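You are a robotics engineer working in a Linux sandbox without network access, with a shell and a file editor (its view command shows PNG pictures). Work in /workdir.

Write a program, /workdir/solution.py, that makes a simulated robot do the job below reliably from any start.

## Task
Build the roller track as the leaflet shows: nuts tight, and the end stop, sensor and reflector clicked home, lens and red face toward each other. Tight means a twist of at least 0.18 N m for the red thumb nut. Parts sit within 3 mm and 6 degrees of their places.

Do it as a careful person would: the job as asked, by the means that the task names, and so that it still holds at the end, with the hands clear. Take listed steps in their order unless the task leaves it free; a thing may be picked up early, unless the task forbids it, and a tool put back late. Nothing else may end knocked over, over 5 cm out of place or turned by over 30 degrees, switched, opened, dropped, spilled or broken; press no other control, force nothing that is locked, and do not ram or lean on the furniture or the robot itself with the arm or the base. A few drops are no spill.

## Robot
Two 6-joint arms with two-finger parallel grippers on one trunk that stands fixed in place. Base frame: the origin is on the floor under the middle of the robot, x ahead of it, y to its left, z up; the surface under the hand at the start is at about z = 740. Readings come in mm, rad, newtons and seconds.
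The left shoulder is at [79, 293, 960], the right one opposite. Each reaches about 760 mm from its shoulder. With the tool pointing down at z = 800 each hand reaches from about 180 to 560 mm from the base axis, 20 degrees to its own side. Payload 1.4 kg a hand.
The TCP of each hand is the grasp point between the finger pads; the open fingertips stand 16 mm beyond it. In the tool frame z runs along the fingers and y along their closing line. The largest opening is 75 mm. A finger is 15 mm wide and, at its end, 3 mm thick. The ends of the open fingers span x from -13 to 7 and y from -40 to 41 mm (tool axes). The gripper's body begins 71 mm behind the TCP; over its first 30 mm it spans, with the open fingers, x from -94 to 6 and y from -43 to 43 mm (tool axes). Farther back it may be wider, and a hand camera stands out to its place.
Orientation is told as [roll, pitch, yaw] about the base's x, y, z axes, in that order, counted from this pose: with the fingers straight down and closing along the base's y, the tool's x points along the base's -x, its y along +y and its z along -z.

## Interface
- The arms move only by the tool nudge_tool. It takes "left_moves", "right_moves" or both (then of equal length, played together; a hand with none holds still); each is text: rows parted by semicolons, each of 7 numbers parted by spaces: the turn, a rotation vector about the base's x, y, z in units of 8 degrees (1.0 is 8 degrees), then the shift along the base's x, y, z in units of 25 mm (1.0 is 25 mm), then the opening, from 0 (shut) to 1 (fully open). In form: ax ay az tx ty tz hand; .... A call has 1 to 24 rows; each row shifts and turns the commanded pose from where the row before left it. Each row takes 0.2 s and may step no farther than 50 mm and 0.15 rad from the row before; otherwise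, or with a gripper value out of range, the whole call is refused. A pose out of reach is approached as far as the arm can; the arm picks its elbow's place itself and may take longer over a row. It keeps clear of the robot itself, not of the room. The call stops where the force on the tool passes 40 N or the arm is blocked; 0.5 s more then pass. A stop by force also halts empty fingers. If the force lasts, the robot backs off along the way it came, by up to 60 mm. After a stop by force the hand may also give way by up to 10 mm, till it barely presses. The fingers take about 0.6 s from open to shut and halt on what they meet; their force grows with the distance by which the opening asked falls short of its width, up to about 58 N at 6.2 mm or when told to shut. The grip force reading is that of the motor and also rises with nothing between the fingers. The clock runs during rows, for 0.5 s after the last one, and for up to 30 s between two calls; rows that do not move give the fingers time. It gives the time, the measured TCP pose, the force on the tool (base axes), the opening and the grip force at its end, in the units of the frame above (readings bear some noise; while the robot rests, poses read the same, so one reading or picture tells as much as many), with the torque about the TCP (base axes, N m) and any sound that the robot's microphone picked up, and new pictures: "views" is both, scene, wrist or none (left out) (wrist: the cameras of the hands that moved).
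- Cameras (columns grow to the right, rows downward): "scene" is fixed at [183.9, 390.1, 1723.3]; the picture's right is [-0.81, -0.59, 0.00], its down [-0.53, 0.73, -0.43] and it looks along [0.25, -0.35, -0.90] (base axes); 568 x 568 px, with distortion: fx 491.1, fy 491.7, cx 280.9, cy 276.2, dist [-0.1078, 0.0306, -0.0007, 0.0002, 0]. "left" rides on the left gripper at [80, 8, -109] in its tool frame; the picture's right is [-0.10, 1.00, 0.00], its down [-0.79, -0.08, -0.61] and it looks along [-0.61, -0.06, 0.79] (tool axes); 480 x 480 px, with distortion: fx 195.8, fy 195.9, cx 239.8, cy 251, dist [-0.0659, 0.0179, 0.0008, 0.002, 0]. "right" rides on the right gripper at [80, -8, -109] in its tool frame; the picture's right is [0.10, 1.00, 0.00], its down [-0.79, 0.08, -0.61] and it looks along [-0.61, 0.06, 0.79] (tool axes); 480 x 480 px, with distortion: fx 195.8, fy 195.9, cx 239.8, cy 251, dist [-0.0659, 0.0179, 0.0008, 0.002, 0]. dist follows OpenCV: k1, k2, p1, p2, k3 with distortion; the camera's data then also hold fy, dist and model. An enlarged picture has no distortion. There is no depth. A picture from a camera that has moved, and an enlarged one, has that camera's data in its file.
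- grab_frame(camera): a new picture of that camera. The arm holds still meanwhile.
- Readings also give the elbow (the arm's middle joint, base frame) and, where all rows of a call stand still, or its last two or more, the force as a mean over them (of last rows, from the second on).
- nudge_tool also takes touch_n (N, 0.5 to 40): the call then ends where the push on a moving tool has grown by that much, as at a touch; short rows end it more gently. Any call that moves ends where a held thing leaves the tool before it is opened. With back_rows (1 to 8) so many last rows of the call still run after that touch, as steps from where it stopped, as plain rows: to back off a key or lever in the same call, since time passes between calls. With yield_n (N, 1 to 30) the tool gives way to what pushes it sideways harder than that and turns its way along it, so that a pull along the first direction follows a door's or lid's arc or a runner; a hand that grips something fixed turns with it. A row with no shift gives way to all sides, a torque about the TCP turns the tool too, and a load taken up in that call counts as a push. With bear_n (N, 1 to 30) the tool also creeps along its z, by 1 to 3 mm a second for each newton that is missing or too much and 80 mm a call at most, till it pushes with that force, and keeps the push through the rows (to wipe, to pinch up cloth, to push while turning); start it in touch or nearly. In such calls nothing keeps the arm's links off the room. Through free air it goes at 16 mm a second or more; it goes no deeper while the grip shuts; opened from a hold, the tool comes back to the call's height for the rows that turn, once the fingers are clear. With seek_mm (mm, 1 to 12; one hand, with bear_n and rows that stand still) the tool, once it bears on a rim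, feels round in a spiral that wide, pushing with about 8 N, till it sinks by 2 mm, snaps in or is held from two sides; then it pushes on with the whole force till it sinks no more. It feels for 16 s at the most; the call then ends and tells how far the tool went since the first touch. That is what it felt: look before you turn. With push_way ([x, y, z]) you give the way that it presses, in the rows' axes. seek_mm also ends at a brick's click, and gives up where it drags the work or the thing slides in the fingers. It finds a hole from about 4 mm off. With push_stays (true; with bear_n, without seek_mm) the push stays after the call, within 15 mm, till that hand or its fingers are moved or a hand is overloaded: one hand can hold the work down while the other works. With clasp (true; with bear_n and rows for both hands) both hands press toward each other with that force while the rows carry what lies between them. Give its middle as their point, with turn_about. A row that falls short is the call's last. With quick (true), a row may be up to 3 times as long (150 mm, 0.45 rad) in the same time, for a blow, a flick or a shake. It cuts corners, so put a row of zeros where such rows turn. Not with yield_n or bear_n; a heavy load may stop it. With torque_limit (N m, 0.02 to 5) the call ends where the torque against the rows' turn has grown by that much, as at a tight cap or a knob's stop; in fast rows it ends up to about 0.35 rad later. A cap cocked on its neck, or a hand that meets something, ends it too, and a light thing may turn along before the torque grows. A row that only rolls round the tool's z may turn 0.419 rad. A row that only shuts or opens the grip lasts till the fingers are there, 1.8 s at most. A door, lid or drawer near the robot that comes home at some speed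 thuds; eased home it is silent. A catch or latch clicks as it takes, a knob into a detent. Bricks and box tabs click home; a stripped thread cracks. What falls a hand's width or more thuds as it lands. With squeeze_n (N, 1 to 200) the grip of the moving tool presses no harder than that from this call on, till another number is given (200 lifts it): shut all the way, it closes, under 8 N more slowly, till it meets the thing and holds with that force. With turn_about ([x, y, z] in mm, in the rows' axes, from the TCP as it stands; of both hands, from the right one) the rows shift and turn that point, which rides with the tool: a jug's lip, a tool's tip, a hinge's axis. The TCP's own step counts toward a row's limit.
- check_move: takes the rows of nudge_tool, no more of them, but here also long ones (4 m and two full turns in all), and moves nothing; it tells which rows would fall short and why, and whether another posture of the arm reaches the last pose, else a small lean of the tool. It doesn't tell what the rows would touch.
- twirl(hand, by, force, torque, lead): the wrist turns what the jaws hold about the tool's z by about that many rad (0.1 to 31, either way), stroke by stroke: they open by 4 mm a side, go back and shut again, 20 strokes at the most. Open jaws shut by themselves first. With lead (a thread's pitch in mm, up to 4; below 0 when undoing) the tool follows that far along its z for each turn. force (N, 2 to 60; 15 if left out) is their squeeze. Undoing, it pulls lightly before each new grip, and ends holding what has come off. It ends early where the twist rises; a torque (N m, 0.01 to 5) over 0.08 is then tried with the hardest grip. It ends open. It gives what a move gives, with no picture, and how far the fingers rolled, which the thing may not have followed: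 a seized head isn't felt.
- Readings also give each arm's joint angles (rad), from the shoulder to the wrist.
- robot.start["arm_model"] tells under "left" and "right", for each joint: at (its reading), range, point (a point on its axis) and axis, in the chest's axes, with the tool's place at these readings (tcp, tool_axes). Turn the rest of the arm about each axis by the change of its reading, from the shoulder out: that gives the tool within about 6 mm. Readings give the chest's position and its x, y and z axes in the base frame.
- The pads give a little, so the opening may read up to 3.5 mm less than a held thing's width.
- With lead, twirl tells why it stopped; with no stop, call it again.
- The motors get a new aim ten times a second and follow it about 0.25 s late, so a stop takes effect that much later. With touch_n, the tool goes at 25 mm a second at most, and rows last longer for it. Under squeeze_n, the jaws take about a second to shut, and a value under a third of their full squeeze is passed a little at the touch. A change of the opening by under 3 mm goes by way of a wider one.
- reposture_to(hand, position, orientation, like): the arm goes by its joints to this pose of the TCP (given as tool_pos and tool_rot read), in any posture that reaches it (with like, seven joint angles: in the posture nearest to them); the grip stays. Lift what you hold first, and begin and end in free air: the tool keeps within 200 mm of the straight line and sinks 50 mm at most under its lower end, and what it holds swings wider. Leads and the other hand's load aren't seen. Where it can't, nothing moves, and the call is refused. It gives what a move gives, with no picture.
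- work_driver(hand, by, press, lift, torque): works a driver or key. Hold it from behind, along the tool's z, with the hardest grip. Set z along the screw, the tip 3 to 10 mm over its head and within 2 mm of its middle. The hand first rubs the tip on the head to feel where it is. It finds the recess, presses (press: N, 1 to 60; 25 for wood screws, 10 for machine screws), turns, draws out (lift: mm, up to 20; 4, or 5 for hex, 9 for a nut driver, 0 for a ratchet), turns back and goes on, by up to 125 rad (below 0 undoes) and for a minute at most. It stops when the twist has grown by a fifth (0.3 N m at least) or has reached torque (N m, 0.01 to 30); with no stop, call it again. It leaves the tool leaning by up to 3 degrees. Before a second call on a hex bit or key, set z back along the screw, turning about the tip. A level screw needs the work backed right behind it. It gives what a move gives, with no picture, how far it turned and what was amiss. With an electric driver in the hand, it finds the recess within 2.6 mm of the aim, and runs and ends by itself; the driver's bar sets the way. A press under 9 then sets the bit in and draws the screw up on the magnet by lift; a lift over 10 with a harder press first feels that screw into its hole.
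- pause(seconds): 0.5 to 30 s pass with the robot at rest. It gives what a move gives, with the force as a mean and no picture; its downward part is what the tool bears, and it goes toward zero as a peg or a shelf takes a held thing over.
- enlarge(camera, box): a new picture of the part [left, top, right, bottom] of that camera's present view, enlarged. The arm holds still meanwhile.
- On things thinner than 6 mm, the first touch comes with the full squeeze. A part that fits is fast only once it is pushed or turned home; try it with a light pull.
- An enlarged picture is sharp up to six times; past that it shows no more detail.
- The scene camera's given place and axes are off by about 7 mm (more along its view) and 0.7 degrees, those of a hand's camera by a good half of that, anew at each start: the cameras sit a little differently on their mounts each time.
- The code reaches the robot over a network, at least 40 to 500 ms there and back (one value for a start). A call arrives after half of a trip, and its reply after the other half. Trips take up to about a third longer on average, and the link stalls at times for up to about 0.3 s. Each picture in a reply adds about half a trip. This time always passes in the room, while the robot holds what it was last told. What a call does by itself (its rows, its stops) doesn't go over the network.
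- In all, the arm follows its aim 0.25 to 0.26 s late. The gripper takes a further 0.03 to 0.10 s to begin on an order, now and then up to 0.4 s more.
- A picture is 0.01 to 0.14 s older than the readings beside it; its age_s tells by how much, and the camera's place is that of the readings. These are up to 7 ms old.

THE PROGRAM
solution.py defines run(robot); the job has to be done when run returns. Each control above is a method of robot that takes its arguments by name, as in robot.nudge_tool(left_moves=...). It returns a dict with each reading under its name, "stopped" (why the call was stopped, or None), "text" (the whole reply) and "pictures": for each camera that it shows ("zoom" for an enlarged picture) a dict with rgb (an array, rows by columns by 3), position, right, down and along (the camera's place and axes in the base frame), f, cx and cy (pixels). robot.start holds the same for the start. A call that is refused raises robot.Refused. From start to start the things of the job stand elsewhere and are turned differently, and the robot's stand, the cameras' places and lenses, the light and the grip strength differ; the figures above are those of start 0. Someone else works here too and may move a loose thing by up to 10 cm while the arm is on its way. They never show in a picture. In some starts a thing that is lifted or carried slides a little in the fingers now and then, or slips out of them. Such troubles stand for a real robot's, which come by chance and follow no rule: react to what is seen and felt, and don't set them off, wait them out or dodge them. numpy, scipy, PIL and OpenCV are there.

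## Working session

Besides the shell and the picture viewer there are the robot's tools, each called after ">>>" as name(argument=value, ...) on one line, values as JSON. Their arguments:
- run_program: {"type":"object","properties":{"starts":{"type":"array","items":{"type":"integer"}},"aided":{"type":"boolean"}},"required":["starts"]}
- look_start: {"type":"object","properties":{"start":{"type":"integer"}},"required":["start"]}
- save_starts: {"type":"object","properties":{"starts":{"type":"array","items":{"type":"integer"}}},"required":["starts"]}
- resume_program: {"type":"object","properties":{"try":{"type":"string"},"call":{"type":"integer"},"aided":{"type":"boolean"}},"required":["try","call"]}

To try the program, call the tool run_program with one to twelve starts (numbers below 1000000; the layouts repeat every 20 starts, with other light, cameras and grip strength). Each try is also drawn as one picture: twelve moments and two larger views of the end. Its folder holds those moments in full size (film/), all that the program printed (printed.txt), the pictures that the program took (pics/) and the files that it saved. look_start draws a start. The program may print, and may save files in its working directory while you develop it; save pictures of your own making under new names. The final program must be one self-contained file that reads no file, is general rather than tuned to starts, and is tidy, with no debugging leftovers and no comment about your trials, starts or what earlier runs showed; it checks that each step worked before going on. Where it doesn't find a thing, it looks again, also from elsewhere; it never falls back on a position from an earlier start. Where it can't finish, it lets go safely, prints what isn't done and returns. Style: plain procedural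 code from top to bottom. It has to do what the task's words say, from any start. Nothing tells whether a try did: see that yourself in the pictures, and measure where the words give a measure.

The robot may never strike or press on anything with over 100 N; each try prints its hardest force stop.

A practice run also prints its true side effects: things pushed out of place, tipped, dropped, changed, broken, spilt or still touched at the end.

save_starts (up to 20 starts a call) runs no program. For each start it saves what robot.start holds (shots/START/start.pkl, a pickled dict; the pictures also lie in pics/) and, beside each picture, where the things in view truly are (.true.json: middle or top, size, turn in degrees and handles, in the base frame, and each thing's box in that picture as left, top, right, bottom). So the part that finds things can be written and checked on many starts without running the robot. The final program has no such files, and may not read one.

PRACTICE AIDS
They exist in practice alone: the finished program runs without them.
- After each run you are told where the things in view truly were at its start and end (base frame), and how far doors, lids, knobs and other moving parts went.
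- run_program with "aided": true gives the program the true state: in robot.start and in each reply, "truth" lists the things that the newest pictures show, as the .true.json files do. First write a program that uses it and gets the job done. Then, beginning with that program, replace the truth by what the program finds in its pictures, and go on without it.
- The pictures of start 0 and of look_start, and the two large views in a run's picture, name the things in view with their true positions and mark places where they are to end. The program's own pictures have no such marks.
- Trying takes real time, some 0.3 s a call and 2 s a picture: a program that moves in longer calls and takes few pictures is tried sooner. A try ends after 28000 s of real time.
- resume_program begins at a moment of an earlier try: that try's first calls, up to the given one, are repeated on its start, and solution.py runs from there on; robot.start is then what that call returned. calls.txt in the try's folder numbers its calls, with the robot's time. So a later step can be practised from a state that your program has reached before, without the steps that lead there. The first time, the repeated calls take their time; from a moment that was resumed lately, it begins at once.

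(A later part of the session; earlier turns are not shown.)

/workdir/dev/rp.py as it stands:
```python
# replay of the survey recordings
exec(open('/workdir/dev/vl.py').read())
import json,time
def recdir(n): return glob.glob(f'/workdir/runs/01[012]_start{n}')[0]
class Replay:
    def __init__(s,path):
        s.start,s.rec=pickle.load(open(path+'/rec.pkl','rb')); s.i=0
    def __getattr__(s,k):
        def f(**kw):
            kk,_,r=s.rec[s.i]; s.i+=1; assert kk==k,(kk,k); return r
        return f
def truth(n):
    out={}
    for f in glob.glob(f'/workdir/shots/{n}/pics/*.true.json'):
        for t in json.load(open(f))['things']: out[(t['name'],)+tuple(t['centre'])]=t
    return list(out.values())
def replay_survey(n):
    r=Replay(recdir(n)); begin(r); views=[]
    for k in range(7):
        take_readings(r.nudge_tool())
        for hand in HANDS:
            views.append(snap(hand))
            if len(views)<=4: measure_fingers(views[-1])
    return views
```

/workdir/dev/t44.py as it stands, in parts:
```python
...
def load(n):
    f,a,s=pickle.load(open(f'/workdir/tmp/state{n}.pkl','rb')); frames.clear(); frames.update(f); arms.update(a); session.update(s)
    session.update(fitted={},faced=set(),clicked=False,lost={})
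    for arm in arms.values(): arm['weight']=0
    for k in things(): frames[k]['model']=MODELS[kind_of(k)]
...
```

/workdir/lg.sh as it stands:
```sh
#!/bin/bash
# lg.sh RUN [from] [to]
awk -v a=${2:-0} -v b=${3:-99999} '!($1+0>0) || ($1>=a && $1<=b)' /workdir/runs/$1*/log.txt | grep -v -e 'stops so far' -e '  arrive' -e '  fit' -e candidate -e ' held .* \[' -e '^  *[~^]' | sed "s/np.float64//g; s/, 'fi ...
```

View /workdir/runs/036_start101/film.png

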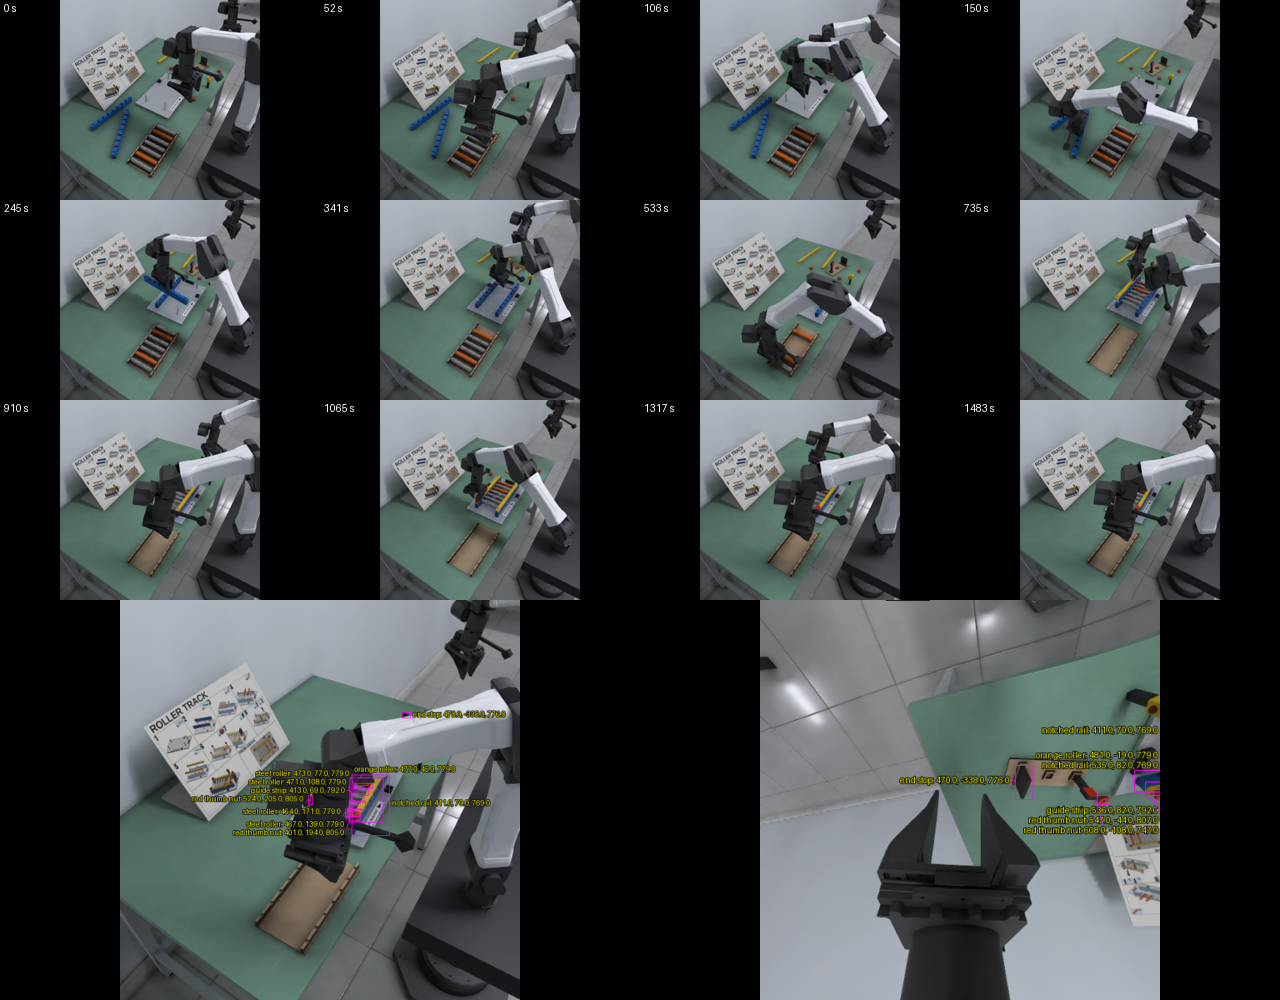

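```bash
cd /workdir && W=200 ./lg.sh 036_start101 700 920 | grep -a "tighten\|turned\|TIGHT\|CALL\|FITTED\|CHECK" | sed 's/position.*like/like/' | awk '{print substr($0,1,175)}'; W=200 ./lg.sh 036_start101 0 110 | grep -a " plate"
```

```text
 700 1074.8 turned nut 4 2002.5 0.04 1.676875314636277 24.0 [0.26, 0.79, 0.6, 0.0, -0.0, 0.0]
 705 1082.3 turned nut 4 2030.5 0.06 1.08065211733026 24.4 [1.32, 0.35, 0.86, -0.0, 0.0, 0.0]
 706 1083.8 turned nut 4 2058.5 0.09 1.08065211733026 24.4 [1.65, 0.78, 1.17, 0.0, -0.0, 0.01]
 707 1085.2 turned nut 4 2086.5 0.11 1.08065211733026 24.4 [1.58, 0.13, 0.77, 0.0, 0.0, 0.01]
 708 1086.6 turned nut 4 2114.5 0.07 1.08065211733026 24.4 [1.74, -0.37, 0.84, -0.0, 0.0, 0.01]
 709 1088.0 turned nut 4 2142.5 0.11 1.08065211733026 24.4 [1.13, -0.32, -0.11, -0.0, -0.0, 0.01]
 710 1089.5 turned nut 4 2170.5 0.19 1.08065211733026 24.4 [1.0, -0.71, -0.08, -0.0, 0.0, 0.01]
 711 1090.9 turned nut 4 2198.5 0.44 1.08065211733026 24.4 [0.69, -0.86, -0.12, -0.0, 0.0, 0.04]
 712 1092.1 turned nut 4 2210.5 0.64 1.08065211733026 24.4 [-0.17, -0.09, -0.18, 0.0, 0.01, 0.05]
 716 1096.5 TIGHT nut 4 [[-0.02, 0.07, -0.04]]
 716 1096.5 CHECKPOINT nut 4 fitted resume at 715
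 733 1129.2 CHECKPOINT nut 2 held resume at 732
 758 1151.8 FITTED nut 2 True [[-0.17, 0.05, -0.12]]
 758 1151.8 CHECKPOINT nut 2 on resume at 757
 758 1151.8 tighten nut 2 left 93.1423963802839 -129.35760361971612
 766 1173.8 turned nut 2 222.5 0.11 5.494090643546883 24.4 [-1.16, -1.3, -2.97, -0.0, 0.01, -0.0]
 772 1184.6 turned nut 2 445.0 0.03 5.114890360528534 24.0 [-1.49, -1.45, -2.18, 0.0, 0.01, 0.01]
 777 1194.3 turned nut 2 667.5 0.11 4.606242273643261 24.4 [-0.97, -0.54, -1.81, -0.0, 0.01, 0.01]
 783 1205.2 turned nut 2 890.0 0.13 4.035595704333787 24.0 [-0.66, -0.79, 0.11, -0.0, 0.01, 0.01]
 788 1215.0 turned nut 2 1112.5 0.06 3.274464273169201 24.0 [-1.29, -1.16, 0.34, -0.0, 0.01, 0.01]
 794 1226.0 turned nut 2 1335.0 0.06 2.904201526237898 24.4 [0.12, -0.36, -0.53, -0.0, 0.0, 0.01]
 800 1236.7 turned nut 2 1557.5 0.11 2.187734382599615 24.0 [-0.22, -0.53, -0.26, -0.0, 0.01, 0.01]
 805 1246.5 turned nut 2 1780.0 0.06 1.6886665588688174 24.4 [-0.71, -0.39, 0.13, -0.0, 0.01, 0.01]
 811 1256.5 turned nut 2 1908.0 0.07 1.0932162343184473 24.0 [2.02, -1.38, -1.46, -0.01, -0.0, 0.01]
 812 1258.0 turned nut 2 1936.0 0.07 1.0932162343184473 24.0 [1.44, -1.83, -1.6, -0.01, -0.0, 0.01]
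 813 1259.4 turned nut 2 1964.0 0.08 1.0932162343184473 24.0 [0.56, -1.93, -1.7, -0.01, 0.0, 0.01]
 814 1260.8 turned nut 2 1992.0 0.06 1.0932162343184473 24.0 [-0.66, -1.58, -1.55, -0.0, 0.0, 0.0]
 815 1262.0 turned nut 2 2002.5 0.08 1.0932162343184473 24.0 [-1.13, -1.42, -1.59, -0.01, 0.0, 0.01]
 820 1269.8 turned nut 2 2030.5 0.05 0.508718165549567 24.0 [1.2, -0.76, 0.58, -0.0, -0.0, 0.0]
 821 1271.2 turned nut 2 2058.5 0.07 0.508718165549567 24.0 [1.64, -0.1, 0.13, -0.0, -0.01, 0.0]
 822 1272.6 turned nut 2 2086.5 0.07 0.508718165549567 24.0 [1.78, -0.39, 0.08, -0.0, -0.0, 0.0]
 823 1274.1 turned nut 2 2114.5 0.06 0.508718165549567 24.0 [1.92, -0.87, -0.17, -0.01, -0.0, 0.01]
 824 1275.5 turned nut 2 2142.5 0.1 0.508718165549567 24.0 [1.34, -0.96, -0.61, -0.01, -0.0, 0.01]
 825 1276.9 turned nut 2 2170.5 0.15 0.508718165549567 24.0 [1.26, -1.55, -0.78, -0.01, 0.0, 0.02]
 826 1278.3 turned nut 2 2198.5 0.31 0.508718165549567 24.0 [0.4, -1.7, -0.58, -0.01, 0.01, 0.04]
 827 1279.8 turned nut 2 2225.0 0.64 0.508718165549567 24.0 [-1.47, -1.7, -0.59, -0.01, 0.01, 0.06]
 833 1288.8 turned nut 2 2237.0 0.48 -0.079031220679326 24.0 [1.33, -0.63, 1.54, -0.01, -0.01, 0.05]
 837 1293.3 TIGHT nut 2 [[0.5, 0.43, -0.3]]
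 837 1293.3 CHECKPOINT nut 2 fitted resume at 836
 854 1322.8 CHECKPOINT nut 1 held resume at 853
 865 1334.3 FITTED nut 1 True [[0.08, -0.05, 0.11]]
 865 1334.3 CHECKPOINT nut 1 on resume at 864
 865 1334.3 tighten nut 1 right 130.44718087495644 -74.55281912504356
 873 1354.2 turned nut 1 205.0 0.1 5.9548903050216495 24.0 [1.57, 0.03, -1.05, 0.0, -0.0, 0.0]
 879 1367.2 turned nut 1 410.0 0.07 5.855345663922662 24.0 [2.02, -1.25, -1.32, -0.0, -0.01, -0.0]
 884 1378.9 turned nut 1 615.0 0.07 5.236147765134092 24.0 [2.28, -2.79, 0.38, 0.0, -0.0, -0.0]
 889 1390.3 turned nut 1 820.0 0.1 5.0242763753611825 24.4 [2.46, -1.42, 3.55, 0.01, -0.01, -0.0]
 894 1401.9 turned nut 1 1025.0 0.03 4.449838079572146 24.4 [1.98, -2.99, 0.69, 0.0, -0.0, -0.01]
 899 1413.6 turned nut 1 1230.0 0.08 3.9915038833631797 24.0 [0.42, -2.31, -0.07, 0.01, -0.0, -0.0]
 904 1421.4 CALL reposture_to {hand: right, like: [0.5002467433528299, 1.1711608853821547, 0.0, 0.6069187551107897, 1.336308927437
 906 1423.4 CALL reposture_to {hand: right, like: [0.5002467433528299, 1.1711608853821547, 0.0, 0.5848221453130374, 1.351867587591
 915 1436.6 turned nut 1 1435.0 0.06 3.2531383656260004 23.6 [6.25, -4.33, -0.57, -0.02, -0.03, 0.01]
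 918 1443.0 CALL reposture_to {hand: right, like: [0.49951196597105874, 1.167608027455684, 0.0, 0.616141711557327, 1.32948639632702
  69  112.2 plate [-80.74, -1.34, 0.0, 0.0, -0.0, -0.0] {left: 8.0, right: 8.0}
  72  115.0 plate [-39.82, -2.71, 0.0, -0.0, -0.0, -0.01] {left: (7.313746847372856), right: (7.850258229431742)}
  75  118.2 plate [-1.93, -1.93, 0.0, -0.0, -0.0, -0.01] {left: (7.046167123419311), right: (8.235224991141845)}
  81  124.6 CHECKPOINT plate resume at 79
```

```bash
cd /workdir && python - <<'EOF'
import pickle,glob,os,numpy as np
np.set_printoptions(precision=3,suppress=True,linewidth=200)
exec(open('dev/rp.py').read())
for d in sorted(glob.glob('runs/036_*')):
    cks=sorted(glob.glob(d+'/ck/*.pkl'),key=lambda p:int(os.path.basename(p)[:-4]))
    f,a,s,c=pickle.load(open(cks[-1],'rb'))
    print(d[-8:],'L',a['left']['offsets'],'R',a['right']['offsets'],f['plate']['pose'][:2,3].round())
EOF
```

```text
start100 L [0.02 0.   0.   0.   0.01 0.06] R [-0.04 -0.    0.02  0.06 -0.01  0.08] [412. -90.]
start101 L [ 0.01 -0.    0.    0.04 -0.01  0.02] R [-0.02  0.    0.01  0.08  0.01  0.04] [445.  62.]
start102 L [-0.03  0.01  0.01  0.01 -0.02 -0.07] R [ 0.02 -0.    0.01 -0.05 -0.01  0.01] [437. -66.]
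start103 L [-0.    0.    0.01 -0.01  0.04  0.01] R [ 0.01  0.01 -0.   -0.04 -0.01 -0.03] [426.  79.]
start104 L [ 0.02 -0.    0.01  0.01  0.03  0.01] R [-0.01 -0.    0.01  0.04  0.01  0.03] [451. -32.]
start105 L [-0.02  0.    0.    0.09  0.03 -0.01] R [ 0.03  0.   -0.01  0.02  0.    0.03] [442.  34.]
start106 L [ 0.02  0.01 -0.   -0.    0.03  0.03] R [-0.01  0.01 -0.    0.02  0.01  0.02] [423. -84.]
start107 L [ 0.    0.01  0.    0.05 -0.01 -0.02] R [ 0.01  0.    0.01  0.08  0.04 -0.02] [ 406. -134.]
start108 L [ 0.03  0.   -0.   -0.01  0.03  0.01] R [-0.02 -0.    0.01  0.04  0.    0.02] [441. -37.]
start109 L [-0.01  0.    0.    0.03  0.01  0.03] R [ 0.02 -0.    0.    0.01  0.02  0.01] [446.  25.]
start110 L [ 0.01 -0.    0.   -0.02 -0.02  0.02] R [-0.02  0.   -0.    0.01  0.    0.01] [448.  13.]
start111 L [-0.    0.   -0.   -0.02 -0.01  0.04] R [ 0.    0.    0.01 -0.02  0.03  0.04] [446.  17.]
```

```bash
cd /workdir && cat dev/t90.py dev/t92.py
```

```text
import sys, pickle, numpy as np
np.set_printoptions(precision=3, suppress=True, linewidth=220)
run, a, b = sys.argv[1], int(sys.argv[2]), int(sys.argv[3]); hand = sys.argv[4] if len(sys.argv) > 4 else 'right'
rec = pickle.load(open(f'runs/{run}/rec.pkl', 'rb')); arr = {r[0]: r for r in pickle.load(open(f'runs/{run}/arrive.pkl', 'rb')) if r[1] == hand}
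for n, k, kw, r in rec:
    if a <= n <= b and hand + '_tool_pos' in r and k not in ('grab_frame', 'enlarge'):
        q = np.delete(r[hand + '_joint angles'], 2)
        print(n, k, 'q', q, 'pos', r[hand + '_tool_pos'], 'F', r[hand + '_wrist_force'], 'T', r[hand + '_wrist_torque'])
        if n in arr: print('      aim', arr[n][5], 'goal', arr[n][3], 'true', arr[n][4])
        print('      ', [l for l in r['text'].split('\n') if l.strip() and not l.startswith(('left_', 'right_', 'chest', 'time_s'))])
import sys, pickle, numpy as np
exec(open('src/a_head.py').read()); exec(open('src/b_kin.py').read())
np.set_printoptions(precision=3, suppress=True, linewidth=220)
run, a, b = sys.argv[1], int(sys.argv[2]), int(sys.argv[3]); hand = sys.argv[4] if len(sys.argv) > 4 else 'right'
rec = pickle.load(open(f'runs/{run}/rec.pkl', 'rb')); arr = {r[0]: r for r in pickle.load(open(f'runs/{run}/arrive.pkl', 'rb')) if r[1] == hand}
K = np.array([80, 80, 80, 10, 10, 10.])
for n, k, kw, r in rec:
    if a <= n <= b and hand + '_tool_pos' in r and k not in ('grab_frame', 'enlarge'):
        q = np.delete(r[hand + '_joint angles'], 2)
        T, J = jacobian(hand, q); J[:3] /= 1000
        tau = J.T @ np.r_[r[hand + '_wrist_force'], r[hand + '_wrist_torque']]
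        print(n, k[:6], 'q', q, 'tau', tau, 'implied cmd', q - tau / K, 'aim', arr[n][5] if n in arr else np.delete(kw['like'], 2) if 'like' in kw else '', 'q3rd', r[hand + '_joint angles'][2])
```

```bash
cd /workdir && python dev/t92.py 036_start101 868 936 right | cut -c1-250
```

```text
869 nudge_ q [ 0.501  1.134  0.653  1.293  1.302 -1.84 ] tau [ 0.644  1.492  2.172  1.97  -0.142  0.346] implied cmd [ 0.493  1.115  0.626  1.096  1.316 -1.875] aim [ 0.495  1.141  0.664  1.284  1.292 -1.848] q3rd 0.0
870 nudge_ q [ 0.501  1.136  0.654  1.318  1.293 -1.84 ] tau [ 0.584  1.409  2.325  2.248 -0.164  0.419] implied cmd [ 0.494  1.118  0.625  1.093  1.309 -1.882] aim [ 0.495  1.141  0.661  1.315  1.289 -1.848] q3rd 0.0
871 nudge_ q [ 0.499  1.136  0.646  1.311  1.299 -1.84 ] tau [ 0.189  1.416  2.202  2.088 -0.088  0.385] implied cmd [ 0.497  1.118  0.618  1.102  1.308 -1.878] aim [ 0.495  1.141  0.661  1.294  1.303 -1.848] q3rd 0.0
872 nudge_ q [ 0.499  1.14   0.648  1.3    1.3   -1.84 ] tau [ 0.331 -2.745 -2.645 -1.753 -0.109 -0.251] implied cmd [ 0.495  1.174  0.681  1.475  1.311 -1.815] aim  q3rd 0.0
873 nudge_ q [0.518 1.131 0.674 1.292 1.815 1.759] tau [-0.167  1.206  2.074  2.011  0.089 -0.443] implied cmd [0.52  1.116 0.648 1.091 1.806 1.803] aim [0.522 1.144 0.673 1.299 1.804 1.772] q3rd 0.0
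874 nudge_ q [0.52  1.138 0.663 1.302 1.815 1.768] tau [-0.519  1.373  2.301  2.223  0.231 -0.4  ] implied cmd [0.526 1.121 0.634 1.08  1.792 1.808] aim  q3rd 0.0
875 nudge_ q [ 0.504  1.134  0.667  1.306  1.306 -1.84 ] tau [-0.001  1.856  2.541  2.21  -0.036  0.408] implied cmd [ 0.504  1.111  0.635  1.085  1.31  -1.881] aim [ 0.498  1.137  0.674  1.3    1.308 -1.852] q3rd 0.0
877 nudge_ q [ 0.503  1.14   0.654  1.304  1.306 -1.847] tau [-0.156 -1.338 -1.358 -0.946  0.008 -0.119] implied cmd [ 0.505  1.157  0.671  1.399  1.305 -1.835] aim [ 0.498  1.137  0.663  1.3    1.308 -1.861] q3rd 0.0
878 nudge_ q [ 0.504  1.134  0.663  1.295  1.304 -1.857] tau [-0.209 -1.869 -2.393 -1.945  0.136 -0.276] implied cmd [ 0.507  1.157  0.693  1.489  1.29  -1.829] aim  q3rd 0.0
879 nudge_ q [0.518 1.136 0.665 1.299 1.817 1.765] tau [-0.16   1.575  2.486  2.333  0.075 -0.47 ] implied cmd [0.52  1.116 0.634 1.066 1.81  1.812] aim [0.524 1.149 0.66  1.305 1.802 1.774] q3rd 0.0
880 nudge_ q [0.52  1.14  0.658 1.3   1.81  1.766] tau [-0.574 -0.722 -0.3    0.08   0.247 -0.052] implied cmd [0.527 1.149 0.662 1.292 1.785 1.771] aim  q3rd 0.0
881 nudge_ q [ 0.503  1.145  0.642  1.314  1.299 -1.841] tau [ 0.284  2.433  3.014  2.497 -0.15   0.487] implied cmd [ 0.499  1.115  0.604  1.064  1.314 -1.89 ] aim [ 0.498  1.141  0.662  1.305  1.305 -1.854] q3rd 0.0
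883 nudge_ q [ 0.504  1.148  0.63   1.316  1.3   -1.845] tau [-0.291 -0.466 -0.266 -0.088  0.121 -0.015] implied cmd [ 0.508  1.154  0.633  1.325  1.288 -1.843] aim  q3rd 0.0
884 nudge_ q [0.515 1.14  0.651 1.307 1.815 1.765] tau [-0.998  3.126  3.937  3.322  0.28  -0.634] implied cmd [0.527 1.101 0.602 0.975 1.787 1.828] aim [0.524 1.142 0.646 1.307 1.803 1.775] q3rd 0.0
885 nudge_ q [0.518 1.14  0.651 1.307 1.813 1.766] tau [-0.378  1.485  2.021  1.78   0.186 -0.346] implied cmd [0.523 1.121 0.626 1.129 1.794 1.801] aim  q3rd 0.0
886 nudge_ q [ 0.504  1.141  0.641  1.314  1.304 -1.845] tau [ 0.84   1.092  1.987  2.023 -0.3    0.386] implied cmd [ 0.493  1.127  0.616  1.112  1.334 -1.884] aim [ 0.498  1.14   0.652  1.305  1.306 -1.852] q3rd 0.0
888 nudge_ q [ 0.503  1.136  0.644  1.309  1.302 -1.827] tau [ 1.081  1.321  4.213  4.581 -0.234  0.564] implied cmd [ 0.489  1.119  0.591  0.851  1.325 -1.883] aim  q3rd 0.0
889 nudge_ q [0.517 1.138 0.642 1.312 1.815 1.763] tau [-1.289  0.791  1.771  2.052  0.322 -0.454] implied cmd [0.533 1.128 0.62  1.107 1.783 1.808] aim [0.525 1.147 0.641 1.307 1.802 1.777] q3rd 0.0
890 nudge_ q [0.522 1.143 0.627 1.318 1.815 1.775] tau [ 0.058  1.355  2.221  2.188  0.05  -0.433] implied cmd [0.521 1.126 0.599 1.099 1.81  1.818] aim  q3rd 0.0
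891 nudge_ q [ 0.503  1.14   0.649  1.307  1.299 -1.84 ] tau [-0.093 -0.245 -0.242 -0.17  -0.02   0.001] implied cmd [ 0.504  1.143  0.652  1.324  1.301 -1.84 ] aim [ 0.499  1.145  0.647  1.307  1.304 -1.847] q3rd 0.0
893 nudge_ q [ 0.503  1.141  0.648  1.306  1.299 -1.84 ] tau [ 1.16   1.732  2.605  2.433 -0.404  0.417] implied cmd [ 0.488  1.119  0.615  1.063  1.339 -1.882] aim  q3rd 0.0
894 nudge_ q [0.515 1.148 0.635 1.318 1.813 1.773] tau [-0.83   1.641  2.839  2.893  0.098 -0.523] implied cmd [0.525 1.127 0.6   1.029 1.803 1.825] aim [0.525 1.158 0.625 1.317 1.802 1.777] q3rd 0.0
895 nudge_ q [0.522 1.15  0.632 1.318 1.81  1.773] tau [-0.701  1.442  1.8    1.517  0.304 -0.275] implied cmd [0.531 1.132 0.61  1.166 1.78  1.8  ] aim  q3rd 0.0
896 nudge_ q [ 0.503  1.15   0.637  1.311  1.302 -1.838] tau [ 0.761  1.195  2.154  2.184 -0.281  0.415] implied cmd [ 0.493  1.135  0.61   1.093  1.33  -1.879] aim [ 0.499  1.155  0.631  1.317  1.305 -1.848] q3rd 0.0
898 nudge_ q [ 0.503  1.154  0.625  1.312  1.304 -1.84 ] tau [ 0.042 -1.424 -1.627 -1.268  0.047 -0.13 ] implied cmd [ 0.502  1.172  0.645  1.439  1.299 -1.827] aim  q3rd 0.0
899 nudge_ q [0.517 1.136 0.665 1.295 1.808 1.763] tau [-1.068  1.161  1.949  2.016  0.267 -0.432] implied cmd [0.53  1.121 0.641 1.093 1.781 1.806] aim [0.526 1.161 0.624 1.323 1.802 1.776] q3rd 0.0
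900 nudge_ q [0.518 1.141 0.644 1.309 1.81  1.765] tau [-0.432  1.279  2.115  2.069  0.212 -0.396] implied cmd [0.523 1.125 0.618 1.102 1.789 1.805] aim  q3rd 0.0
901 nudge_ q [ 0.504  1.162  0.623  1.309  1.297 -1.845] tau [ 0.672  1.483  2.223  2.08  -0.238  0.373] implied cmd [ 0.496  1.143  0.595  1.101  1.321 -1.882] aim [ 0.5    1.158  0.629  1.32   1.304 -1.849] q3rd 0.0
903 nudge_ q [ 0.504  1.157  0.607  1.304  1.304 -1.831] tau [ 0.349  2.173  2.933  2.59  -0.099  0.382] implied cmd [ 0.5    1.13   0.57   1.045  1.314 -1.869] aim [ 0.5    1.158  0.617  1.335  1.308 -1.827] q3rd 0.0
904 repost q [ 0.504  1.171  0.625  1.314  1.304 -1.829] tau [-0.68  -2.261 -2.775 -2.356  0.154 -0.399] implied cmd [ 0.513  1.199  0.66   1.55   1.289 -1.789] aim [ 0.5    1.171  0.607  1.336  1.31  -1.829] q3rd 0.0
905 nudge_ q [ 0.504  1.161  0.599  1.3    1.299 -1.836] tau [ 0.474  1.242  1.528  1.185 -0.106  0.139] implied cmd [ 0.498  1.145  0.58   1.181  1.31  -1.85 ] aim [ 0.5    1.171  0.585  1.352  1.292 -1.844] q3rd 0.0
906 repost q [ 0.504  1.161  0.6    1.3    1.299 -1.836] tau [0.137 1.868 2.284 1.799 0.045 0.258] implied cmd [ 0.502  1.138  0.571  1.12   1.295 -1.862] aim [ 0.5    1.171  0.585  1.352  1.292 -1.844] q3rd 0.0
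907 nudge_ q [ 0.501  1.155  0.618  1.297  1.3   -1.805] tau [ 1.104  1.87   4.274  4.237 -0.218  0.459] implied cmd [ 0.487  1.132  0.565  0.873  1.322 -1.851] aim  q3rd 0.0
908 nudge_ q [ 0.501  1.164  0.586  1.295  1.3   -1.833] tau [ 0.316  1.481  2.094  1.903 -0.096  0.36 ] implied cmd [ 0.497  1.145  0.56   1.105  1.31  -1.869] aim  q3rd 0.0
909 nudge_ q [ 0.508  1.134  0.649  1.312  1.309 -1.838] tau [-0.113  0.525  0.972  0.976  0.029  0.194] implied cmd [ 0.509  1.127  0.637  1.214  1.306 -1.857] aim [ 0.515  1.147  0.628  1.328  1.31  -1.844] q3rd 0.0
911 nudge_ q [ 0.513  1.157  0.621  1.293  1.302 -1.841] tau [-0.057 -0.096 -0.042  0.008  0.06   0.009] implied cmd [ 0.514  1.158  0.622  1.292  1.296 -1.842] aim [ 0.52   1.178  0.605  1.301  1.297 -1.847] q3rd 0.0
912 nudge_ q [ 0.515  1.164  0.641  1.288  1.302 -1.822] tau [-1.047 -2.975 -2.91  -1.988  0.325 -0.362] implied cmd [ 0.528  1.201  0.677  1.487  1.27  -1.786] aim [ 0.52   1.178  0.628  1.301  1.297 -1.818] q3rd 0.0
913 nudge_ q [ 0.517  1.154  0.639  1.306  1.302 -1.831] tau [ 0.206  2.424  3.742  3.556 -0.089  0.583] implied cmd [ 0.514  1.124  0.592  0.95   1.311 -1.889] aim [ 0.52   1.178  0.603  1.325  1.297 -1.84 ] q3rd 0.0
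914 nudge_ q [ 0.517  1.154  0.63   1.297  1.299 -1.836] tau [-0.012  1.32   1.413  1.064 -0.042  0.215] implied cmd [ 0.517  1.137  0.612  1.191  1.303 -1.858] aim  q3rd 0.0
915 nudge_ q [0.52  1.166 0.613 1.312 1.845 1.761] tau [-1.703  1.434  2.299  2.436  0.596 -0.516] implied cmd [0.541 1.148 0.584 1.068 1.785 1.813] aim [0.531 1.181 0.595 1.331 1.807 1.773] q3rd 0.0
916 nudge_ q [0.525 1.168 0.602 1.321 1.813 1.766] tau [-0.245  1.438  1.921  1.718  0.093 -0.322] implied cmd [0.528 1.15  0.578 1.149 1.804 1.798] aim  q3rd 0.0
917 nudge_ q [ 0.501  1.148  0.623  1.306  1.302 -1.843] tau [ 0.351  1.542  2.625  2.611 -0.17   0.511] implied cmd [ 0.497  1.129  0.59   1.045  1.319 -1.894] aim [ 0.5    1.173  0.606  1.335  1.308 -1.847] q3rd 0.0
918 repost q [ 0.501  1.154  0.611  1.311  1.302 -1.843] tau [ 0.075 -0.726 -0.605 -0.366 -0.044 -0.052] implied cmd [ 0.5    1.163  0.619  1.348  1.306 -1.838] aim [ 0.5    1.168  0.616  1.329  1.309 -1.846] q3rd 0.0
920 nudge_ q [ 0.503  1.168  0.641  1.279  1.307 -1.843] tau [ 0.109 -1.262 -1.863 -1.715 -0.091 -0.281] implied cmd [ 0.502  1.184  0.664  1.45   1.316 -1.815] aim [ 0.5    1.168  0.632  1.284  1.309 -1.846] q3rd 0.0
921 repost q [ 0.503  1.168  0.642  1.279  1.307 -1.843] tau [ 0.135 -1.663 -2.169 -1.868 -0.094 -0.301] implied cmd [ 0.501  1.189  0.669  1.466  1.316 -1.813] aim [ 0.5    1.168  0.632  1.284  1.309 -1.846] q3rd 0.0
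922 nudge_ q [ 0.503  1.148  0.607  1.299  1.304 -1.843] tau [-0.18   1.87   2.77   2.623  0.116  0.408] implied cmd [ 0.505  1.125  0.572  1.037  1.292 -1.884] aim [ 0.5    1.168  0.591  1.323  1.294 -1.846] q3rd 0.0
923 repost q [ 0.503  1.148  0.607  1.299  1.304 -1.843] tau [ 0.722  1.742  2.64   2.514 -0.193  0.387] implied cmd [ 0.494  1.126  0.574  1.048  1.323 -1.882] aim [ 0.5    1.168  0.591  1.323  1.294 -1.846] q3rd 0.0
924 nudge_ q [ 0.501  1.148  0.611  1.3    1.311 -1.82 ] tau [ 0.53   0.43   2.177  2.455 -0.001  0.182] implied cmd [ 0.494  1.143  0.584  1.054  1.311 -1.838] aim  q3rd 0.0
925 nudge_ q [0.517 1.194 0.447 1.239 1.817 1.648] tau [ 0.105 -1.306 -2.087 -2.374  0.092  0.366] implied cmd [0.516 1.21  0.473 1.476 1.808 1.611] aim  q3rd 0.0
926 nudge_ q [0.517 1.199 0.51  1.244 1.815 1.655] tau [-0.101  6.305  5.382  3.451  0.024 -0.6  ] implied cmd [0.518 1.12  0.443 0.899 1.813 1.715] aim [0.517 1.192 0.45  1.236 1.818 1.648] q3rd 0.0
927 nudge_ q [0.517 1.218 0.506 1.246 1.815 1.655] tau [-0.148 -1.155 -2.295 -2.646  0.042  0.494] implied cmd [0.519 1.232 0.535 1.511 1.811 1.606] aim  q3rd 0.0
928 nudge_ q [0.517 1.213 0.515 1.237 1.815 1.656] tau [-0.324 -1.095 -2.119 -2.409  0.077  0.421] implied cmd [0.521 1.227 0.541 1.478 1.807 1.614] aim [0.516 1.218 0.504 1.246 1.815 1.654] q3rd 0.0
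929 nudge_ q [0.517 1.002 0.766 1.134 1.815 1.655] tau [ 0.051 -1.784 -3.26  -3.02  -0.021  0.522] implied cmd [0.516 1.024 0.807 1.436 1.817 1.603] aim [0.516 1.005 0.791 1.128 1.814 1.654] q3rd 0.0
930 repost q [0.517 1.002 0.782 1.129 1.815 1.655] tau [ 0.161 -1.026 -1.236 -0.932 -0.044  0.164] implied cmd [0.515 1.015 0.797 1.222 1.819 1.639] aim [0.516 1.005 0.791 1.128 1.814 1.654] q3rd 0.0
931 nudge_ q [ 0.503  0.991  0.709  1.255  1.408 -0.733] tau [ 0.819  1.81   2.513  2.108 -0.244  0.358] implied cmd [ 0.493  0.968  0.678  1.044  1.432 -0.769] aim  q3rd 0.0
932 nudge_ q [ 0.501  1.054  0.744  1.169  1.304 -1.346] tau [ 0.597 -0.013  0.754  1.02  -0.196  0.261] implied cmd [ 0.494  1.054  0.735  1.067  1.324 -1.372] aim [ 0.496  1.071  0.73   1.169  1.298 -1.353] q3rd 0.0
934 nudge_ q [ 0.499  1.155  0.51   1.19   1.302 -1.346] tau [ 0.629  5.678  8.142  8.173 -0.14   1.433] implied cmd [ 0.491  1.084  0.408  0.373  1.316 -1.489] aim  q3rd 0.0
935 nudge_ q [ 0.501  1.169  0.538  1.196  1.302 -1.344] tau [-0.517 -1.411 -2.62  -2.889  0.157 -0.51 ] implied cmd [ 0.507  1.187  0.571  1.485  1.286 -1.293] aim  q3rd 0.0
936 nudge_ q [ 0.499  1.182  0.515  1.206  1.302 -1.344] tau [-0.077 -1.388 -1.881 -1.823  0.05  -0.293] implied cmd [ 0.5    1.199  0.539  1.388  1.297 -1.315] aim [ 0.5    1.18   0.52   1.208  1.3   -1.344] q3rd 0.0
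```

```bash
cd /workdir && W=170 ./lg.sh 036_start107 590 630 | cut -c1-170; python dev/t92.py 036_start107 612 622 right | cut -c1-250;  W=170 ./lg.sh 036_start107 985 1060 | cut -c1-170; python dev/t92.py 036_start107 1008 1027 right | cut -c1-250
```

```text
 590 1165.2 pressed strip 1 [[-0.96, -1.07, 12.29], [-0.97, -1.19, 12.49]] 6
 593 1169.2 home strip 1 0 [[-1.02, -1.0, 11.96], [-1.02, -1.21, 11.98]]
 597 1176.9 home strip 1 1 [[0.43, 0.58, 0.26], [0.43, -0.16, 0.47]]
 601 1184.8 FITTED strip 1 True [[1.25, -0.51, 0.45], [1.25, -0.48, 0.38]]
 601 1184.8 CHECKPOINT strip 1 fitted resume at 600
 601 1184.8 take right reflector {pitch: 20, width: 22.8, opening: 36.8, loose: 36.8} [549.14, -281.17, 739.48] 0.01
 607 1205.0 miss reflector [-0.41, -0.31, 0.54, 0.0, -0.0, 0.0]
 608 1206.7 width reflector 23.0
 610 1209.2 park reflector [470.0, -340.0, 739.47] 165.0 [0.0, 0.0, 1.0]
 614 1218.6 landed reflector [-2.04, -0.32, 0.22, 0.0, 0.01, -0.0]
 618 1224.3 drag right strip 2 [673.39, -481.64, 739.43] [-1.0, 0.03, 0.0] 60 25.999999999999996 16.02
 621 1237.7 TROUBLE the arm did not get there: stopped in row 9 (right hand): the force on the tool passed its limit at 40 N (the readings are from after the stop); the c
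 624 1243.0 drag right strip 2 [674.03, -481.94, 739.48] [-1.0, 0.03, 0.0] 60 29.00000000000001 1.93
613 nudge_ q [-0.105  0.564  1.758  0.426  1.581  0.175] tau [ 0.486 -1.025 -0.66  -0.057 -0.21   0.099] implied cmd [-0.111  0.577  1.766  0.432  1.602  0.165] aim [-0.113  0.574  1.762  0.425  1.57   0.165] q3rd 0.0
614 nudge_ q [-0.108  0.574  1.765  0.417  1.581  0.175] tau [ 0.19  -1.094 -0.26   0.282 -0.075  0.059] implied cmd [-0.11   0.588  1.768  0.389  1.589  0.169] aim [-0.113  0.594  1.775  0.415  1.585  0.165] q3rd 0.0
615 nudge_ q [-0.106  0.572  1.763  0.421  1.581  0.176] tau [ 0.107  0.501  1.215  0.749 -0.037  0.004] implied cmd [-0.107  0.566  1.748  0.346  1.585  0.176] aim [-0.11   0.567  1.76   0.424  1.578  0.171] q3rd 0.0
616 nudge_ q [-0.106  0.571  1.763  0.421  1.581  0.176] tau [ 0.464  0.369  1.04   0.659 -0.157 -0.006] implied cmd [-0.112  0.566  1.75   0.355  1.597  0.177] aim  q3rd 0.0
617 nudge_ q [-0.105  0.497  1.672  0.585  1.581  0.176] tau [-0.17   1.325  1.062  0.224  0.074 -0.056] implied cmd [-0.103  0.48   1.659  0.563  1.574  0.182] aim [-0.109  0.474  1.668  0.591  1.577  0.172] q3rd 0.0
619 nudge_ q [-0.255  1.215  0.719  0.646  1.431 -1.749] tau [0.226 1.503 3.033 2.785 0.064 0.531] implied cmd [-0.258  1.196  0.681  0.367  1.425 -1.802] aim [-0.261  1.229  0.702  0.657  1.423 -1.756] q3rd 0.0
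621 nudge_ q [-0.253  1.335  0.489  0.654  1.428 -1.759] tau [ 0.102 -0.541 -0.789 -0.776 -0.033 -0.175] implied cmd [-0.254  1.342  0.499  0.732  1.431 -1.742] aim  q3rd 0.0
622 nudge_ q [-0.255  1.346  0.525  0.688  1.428 -1.761] tau [-0.56   4.655  4.637  3.529  0.183  0.629] implied cmd [-0.248  1.288  0.467  0.335  1.41  -1.824] aim [-0.253  1.333  0.495  0.651  1.427 -1.76 ] q3rd 0.0
 989 2116.1 line nut 2 16.0 [[0.99, 0.3, -4.33]]
 994 2122.9 line nut 2 16.0 [[0.1, 0.31, 0.55]]
 997 2127.5 pressed nut 2 [[-0.52, -0.04, 5.96]] 0
1001 2135.1 FITTED nut 2 True [[-0.01, -0.07, 0.01]]
1001 2135.1 CHECKPOINT nut 2 on resume at 1000
1001 2135.1 tighten nut 2 right 147.98386998096078 -74.51613001903922
1012 2163.6 turned nut 2 222.5 0.09 5.5600468861462105 24.4 [0.81, 3.2, 4.77, 0.01, -0.01, 0.01]
1018 2179.6 turned nut 2 445.0 0.08 5.0883855231270445 24.1 [0.39, 1.51, 1.55, 0.01, -0.0, 0.01]
1020 2185.5 TROUBLE the arm did not get there: stopped in row 17 (right hand): the force on the tool passed its limit at 40 N (the readings are from after the stop); the 
1023 2191.1 tighten nut 2 right 145.60838636065037 -74.39161363934963
1026 2197.1 TROUBLE the arm did not get there: stopped in row 9 (right hand): the force on the tool passed its limit at 40 N (the readings are from after the stop); the c
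1029 2203.2 tighten nut 2 left 54.21484558202877 -125.78515441797123
1040 2233.5 turned nut 2 625.0 0.06 4.669499744752784 24.2 [3.48, -9.26, -1.4, -0.04, -0.02, -0.0]
1052 2258.9 TROUBLE the arm did not get there: stopped in row 11 (left hand): the held thing left the tool; the commanded pose is now the measured one 
1055 2264.0 tighten nut 2 right 107.0766715684153 -37.92332843158469
1008 nudge_ q [ 0.614  1.124  0.714  1.328  1.281 -1.962] tau [-0.39  -0.825 -0.912 -0.667  0.093 -0.131] implied cmd [ 0.619  1.134  0.725  1.395  1.272 -1.949] aim [ 0.617  1.131  0.717  1.334  1.291 -1.957] q3rd 0.0
1009 repost q [ 0.614  1.124  0.714  1.328  1.281 -1.962] tau [-0.117 -0.951 -1.021 -0.724 -0.023 -0.139] implied cmd [ 0.615  1.136  0.727  1.4    1.283 -1.948] aim [ 0.617  1.129  0.718  1.33   1.29  -1.956] q3rd 0.0
1010 nudge_ q [ 0.614  1.119  0.679  1.347  1.285 -1.953] tau [-0.006  1.219  1.717  1.486  0.018  0.277] implied cmd [ 0.614  1.104  0.658  1.198  1.283 -1.981] aim [ 0.617  1.129  0.673  1.347  1.29  -1.949] q3rd 0.0
1011 nudge_ q [ 0.614  1.121  0.679  1.34   1.285 -1.951] tau [-0.043 -0.001  0.735  1.024 -0.065  0.174] implied cmd [ 0.615  1.121  0.67   1.238  1.292 -1.968] aim  q3rd 0.0
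1012 nudge_ q [0.627 1.11  0.705 1.316 1.772 1.946] tau [-0.061  0.813  2.061  2.406  0.038 -0.5  ] implied cmd [0.628 1.1   0.679 1.075 1.768 1.996] aim [0.628 1.132 0.704 1.319 1.76  1.96 ] q3rd 0.0
1013 nudge_ q [0.625 1.133 0.695 1.323 1.766 1.951] tau [-0.348  0.904  1.475  1.375  0.153 -0.235] implied cmd [0.629 1.122 0.677 1.186 1.751 1.975] aim  q3rd 0.0
1014 nudge_ q [ 0.606  1.117  0.716  1.319  1.286 -1.967] tau [-0.27  -0.371 -0.36  -0.229  0.023  0.016] implied cmd [ 0.609  1.122  0.721  1.342  1.284 -1.969] aim [ 0.603  1.138  0.691  1.337  1.294 -1.974] q3rd 0.0
1016 nudge_ q [ 0.606  1.124  0.689  1.335  1.269 -1.967] tau [ 0.237  0.711  1.285  1.257 -0.026  0.2  ] implied cmd [ 0.603  1.115  0.673  1.209  1.272 -1.987] aim [ 0.603  1.138  0.678  1.342  1.26  -1.974] q3rd 0.0
1017 nudge_ q [ 0.606  1.127  0.684  1.333  1.265 -1.969] tau [-0.15  -2.029 -2.452 -1.872  0.038 -0.278] implied cmd [ 0.608  1.152  0.715  1.52   1.261 -1.941] aim  q3rd 0.0
1018 nudge_ q [0.623 1.114 0.714 1.309 1.77  1.948] tau [-0.455  1.572  2.361  2.149  0.204 -0.423] implied cmd [0.629 1.094 0.684 1.094 1.75  1.99 ] aim [0.629 1.14  0.689 1.329 1.76  1.96 ] q3rd 0.0
1019 nudge_ q [0.625 1.119 0.712 1.314 1.77  1.955] tau [-0.361  0.924  1.888  1.898  0.179 -0.368] implied cmd [0.63  1.107 0.688 1.124 1.752 1.992] aim  q3rd 0.0
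1020 nudge_ q [ 0.593  1.121  0.735  1.382  1.304 -1.738] tau [-0.454 -1.436 -2.378 -2.175  0.226 -0.378] implied cmd [ 0.599  1.139  0.765  1.599  1.281 -1.7  ] aim  q3rd 0.0
1021 nudge_ q [ 0.595  1.105  0.778  1.358  1.302 -1.744] tau [-0.34  -0.702 -1.578 -1.559  0.091 -0.237] implied cmd [ 0.599  1.114  0.798  1.514  1.293 -1.72 ] aim [ 0.594  1.12   0.736  1.38   1.305 -1.739] q3rd 0.0
1022 nudge_ q [ 0.593  1.033  0.782  1.395  1.3   -1.756] tau [-0.417  1.027  0.814  0.283  0.188  0.102] implied cmd [ 0.598  1.02   0.772  1.367  1.281 -1.766] aim [ 0.594  1.046  0.737  1.442  1.302 -1.745] q3rd 0.0
1023 repost q [ 0.593  1.031  0.742  1.388  1.3   -1.749] tau [ 0.095  1.173  2.366  2.214 -0.039  0.318] implied cmd [ 0.592  1.016  0.712  1.167  1.304 -1.781] aim [ 0.595  1.044  0.741  1.438  1.302 -1.745] q3rd 0.0
1024 nudge_ q [ 0.609  1.059  0.74   1.328  1.283 -1.925] tau [-0.095  1.931  3.43   3.218  0.088  0.577] implied cmd [ 0.61   1.035  0.697  1.006  1.274 -1.983] aim [ 0.614  1.074  0.728  1.331  1.273 -1.93 ] q3rd 0.0
1026 nudge_ q [ 0.607  1.232  0.518  1.288  1.244 -1.796] tau [ 0.44  -0.902 -2.358 -2.926 -0.163 -0.405] implied cmd [ 0.601  1.243  0.547  1.581  1.26  -1.756] aim  q3rd 0.0
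1027 nudge_ q [ 0.609  1.22   0.52   1.292  1.255 -1.799] tau [-0.358 -1.637 -1.934 -1.83   0.125 -0.311] implied cmd [ 0.613  1.24   0.544  1.475  1.242 -1.768] aim [ 0.607  1.232  0.52   1.287  1.244 -1.796] q3rd 0.0
```

```bash
cd /workdir && W=170 ./lg.sh 036_start111 140 200 | cut -c1-170; python dev/t92.py 036_start111 155 170 left | cut -c1-250
```

```text
 144  270.0 line rail 1 62.0 [[0.57, 1.25, 3.31], [0.6, 1.46, -0.45]]
 147  273.9 pressed rail 1 [[0.98, 3.04, 58.49], [1.03, 1.23, 54.05]] 0
 148  278.9 rubbed rail 1 [[-0.96, 3.24, 51.03], [-0.96, 2.02, 52.21]] 4
 151  280.6 pressed rail 1 [[-0.48, -0.82, 44.71], [-0.47, -0.66, 46.03]] 4
 154  284.0 home rail 1 0 [[-0.88, -0.9, 20.67], [-0.87, -0.97, 22.07]]
 157  287.5 home rail 1 0 [[-0.59, -0.7, 0.52], [-0.59, -1.01, 0.43]]
 161  294.8 FITTED rail 1 True [[-0.72, -0.3, 0.17], [-0.72, -0.47, 0.25]]
 161  294.8 CHECKPOINT rail 1 fitted resume at 160
 161  294.8 drag left rail 2 [800.77, 423.18, 738.98] [-0.78, -0.62, -0.0] 80 71.0 1.37
 168  312.7 touch rail 2 [-1.81, 0.85, -3.39, 0.0, 0.01, 0.0] [-7.0, -0.9, 7.8]
 169  316.1 TROUBLE the arm did not get there: stopped in row 13 (left hand): the force on the tool passed its limit at 40 N (the readings are from after the stop); the c
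 172  320.9 drag left rail 2 [799.85, 423.29, 738.87] [-0.78, -0.62, -0.0] 80 71.0 1.27
 181  341.7 guess rail 2 0.5118457906476851 20 [793.52, 396.1, 8.15] [-0.0, -0.98, 0.2] 0.8891254284490147 [795.0, 397.01, 9.17] [0.01, -1.0, 0.01]
 181  341.7 guess rail 2 0.5118457906476851 20 [766.49, 415.75, 13.95] [-0.0, 0.98, -0.18] 0.8047077922077922 [763.27, 408.07, 10.48] [0.01, 1.0, -0.01]
 181  341.7 guess rail 2 0.5118457906476851 20 [775.48, 406.56, 1.53] [-0.0, -0.17, 0.99] 0.5067222579022673 [776.38, 406.02, -0.31] [-0.0, -0.16, 0.99]
 181  341.7 guess rail 2 0.5118457906476851 20 [773.16, 405.38, 34.82] [0.0, 0.1, -1.0] 0.4956493493882981 [767.63, 406.25, 33.48] [0.01, 0.2, -0.98]
 181  341.7 FOUND rail 2 True [795.18, 397.09, 748.21] [0.01, -1.0, 0.01]
 181  341.7 TROUBLE the rail 2 had moved 
 181  341.7 drag left rail 2 [795.18, 397.09, 748.21] [-0.95, 0.31, 0.0] 80 65.0 1.3
 188  368.4 touch rail 2 [2.53, -0.53, 6.23, -0.0, -0.02, -0.0] [-7.6, -1.5, 6.1]
 198  392.7 guess rail 2 0.5029328337435159 20 [705.24, 431.03, 0.87] [-0.0, -0.08, 1.0] 0.36492486121387396 [703.49, 431.54, -2.75] [-0.01, 0.11, 0.99]
 198  392.7 guess rail 2 0.5029328337435159 20 [695.18, 434.17, 8.95] [0.0, 1.0, -0.03] 0.7670454545454546 [692.8, 431.56, 10.04] [0.01, 1.0, -0.01]
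 198  392.7 guess rail 2 0.5029328337435159 20 [726.56, 421.12, 8.2] [-0.0, -1.0, 0.08] 0.8682836771072066 [724.93, 420.98, 9.75] [0.0, -1.0, 0.01]
 198  392.7 guess rail 2 0.5029328337435159 20 [702.65, 433.59, 34.69] [-0.0, 0.1, -0.99] 0.6294875979112271 [703.47, 428.55, 34.73] [-0.0, -0.1, -0.99]
 198  392.7 FOUND rail 2 True [724.87, 421.0, 748.63] [0.0, -1.0, 0.01]
 198  392.7 dragged rail 2 71.1573188487395 [724.87, 421.0, 748.63] 71.62906870408897
 198  392.7 take left rail 2 {pitch: -40, width: 25.8, opening: 28.400000000000002, loose: 28.400000000000002} [724.87, 421.0, 748.63] 0.52
155 nudge_ q [ 0.431  0.986  1.169  0.761  1.103 -1.117] tau [-0.603 -2.06  -2.582 -1.546  0.094 -0.262] implied cmd [ 0.439  1.012  1.201  0.916  1.094 -1.091] aim [ 0.43   0.999  1.183  0.758  1.103 -1.112] q3rd 0.0
158 nudge_ q [ 0.433  0.986  1.168  0.761  1.103 -1.117] tau [ 0.408  0.066  0.437  0.367 -0.099  0.009] implied cmd [ 0.428  0.985  1.163  0.724  1.113 -1.118] aim [ 0.432  0.989  1.168  0.758  1.102 -1.113] q3rd 0.0
159 nudge_ q [ 0.433  0.986  1.169  0.761  1.103 -1.117] tau [ 0.006 -0.624 -0.901 -0.593 -0.012 -0.111] implied cmd [ 0.433  0.994  1.18   0.82   1.104 -1.106] aim  q3rd 0.0
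160 nudge_ q [ 0.433  0.925  1.101  0.895  1.103 -1.117] tau [0.333 1.31  0.744 0.077 0.025 0.007] implied cmd [ 0.429  0.909  1.092  0.887  1.1   -1.118] aim [ 0.433  0.909  1.089  0.899  1.102 -1.114] q3rd 0.0
162 nudge_ q [ 0.433  0.923  1.1    0.895  1.103 -1.117] tau [-0.104  0.946  0.616  0.124  0.151 -0.015] implied cmd [ 0.434  0.911  1.092  0.883  1.088 -1.115] aim  q3rd 0.0
163 nudge_ q [-0.103  1.452  0.714 -0.244  1.637 -1.587] tau [-0.722 -0.31   0.579  0.323  0.513  0.102] implied cmd [-0.094  1.456  0.707 -0.276  1.586 -1.597] aim  q3rd 0.0
164 nudge_ q [-0.103  1.452  0.712 -0.244  1.637 -1.587] tau [-0.7   -0.68   0.261  0.152  0.505  0.039] implied cmd [-0.094  1.461  0.709 -0.259  1.586 -1.591] aim [-0.106  1.471  0.695 -0.252  1.642 -1.593] q3rd 0.0
166 nudge_ q [-0.108  1.539  0.637 -0.26   1.641 -1.597] tau [ 0.933 -1.279 -0.9   -0.368 -0.261 -0.064] implied cmd [-0.12   1.555  0.648 -0.223  1.667 -1.591] aim [-0.11   1.559  0.625 -0.272  1.648 -1.605] q3rd 0.0
168 nudge_ q [-0.106  1.595  0.599 -0.274  1.644 -1.597] tau [-0.251 -4.329 -2.315 -1.155  0.441 -0.154] implied cmd [-0.103  1.649  0.628 -0.158  1.6   -1.582] aim [-0.11   1.662  0.598 -0.164  1.641 -1.584] q3rd 0.0
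169 nudge_ q [-0.061  1.374  1.14  -0.515  1.703 -1.557] tau [0.031 0.368 0.327 0.153 0.033 0.043] implied cmd [-0.061  1.369  1.136 -0.53   1.7   -1.561] aim  q3rd 0.0
170 nudge_ q [-0.059  1.374  1.138 -0.51   1.705 -1.555] tau [-0.687 -0.924  0.415 -0.074  0.549  0.023] implied cmd [-0.05   1.386  1.133 -0.503  1.65  -1.557] aim [-0.061  1.375  1.132 -0.516  1.704 -1.558] q3rd 0.0
```

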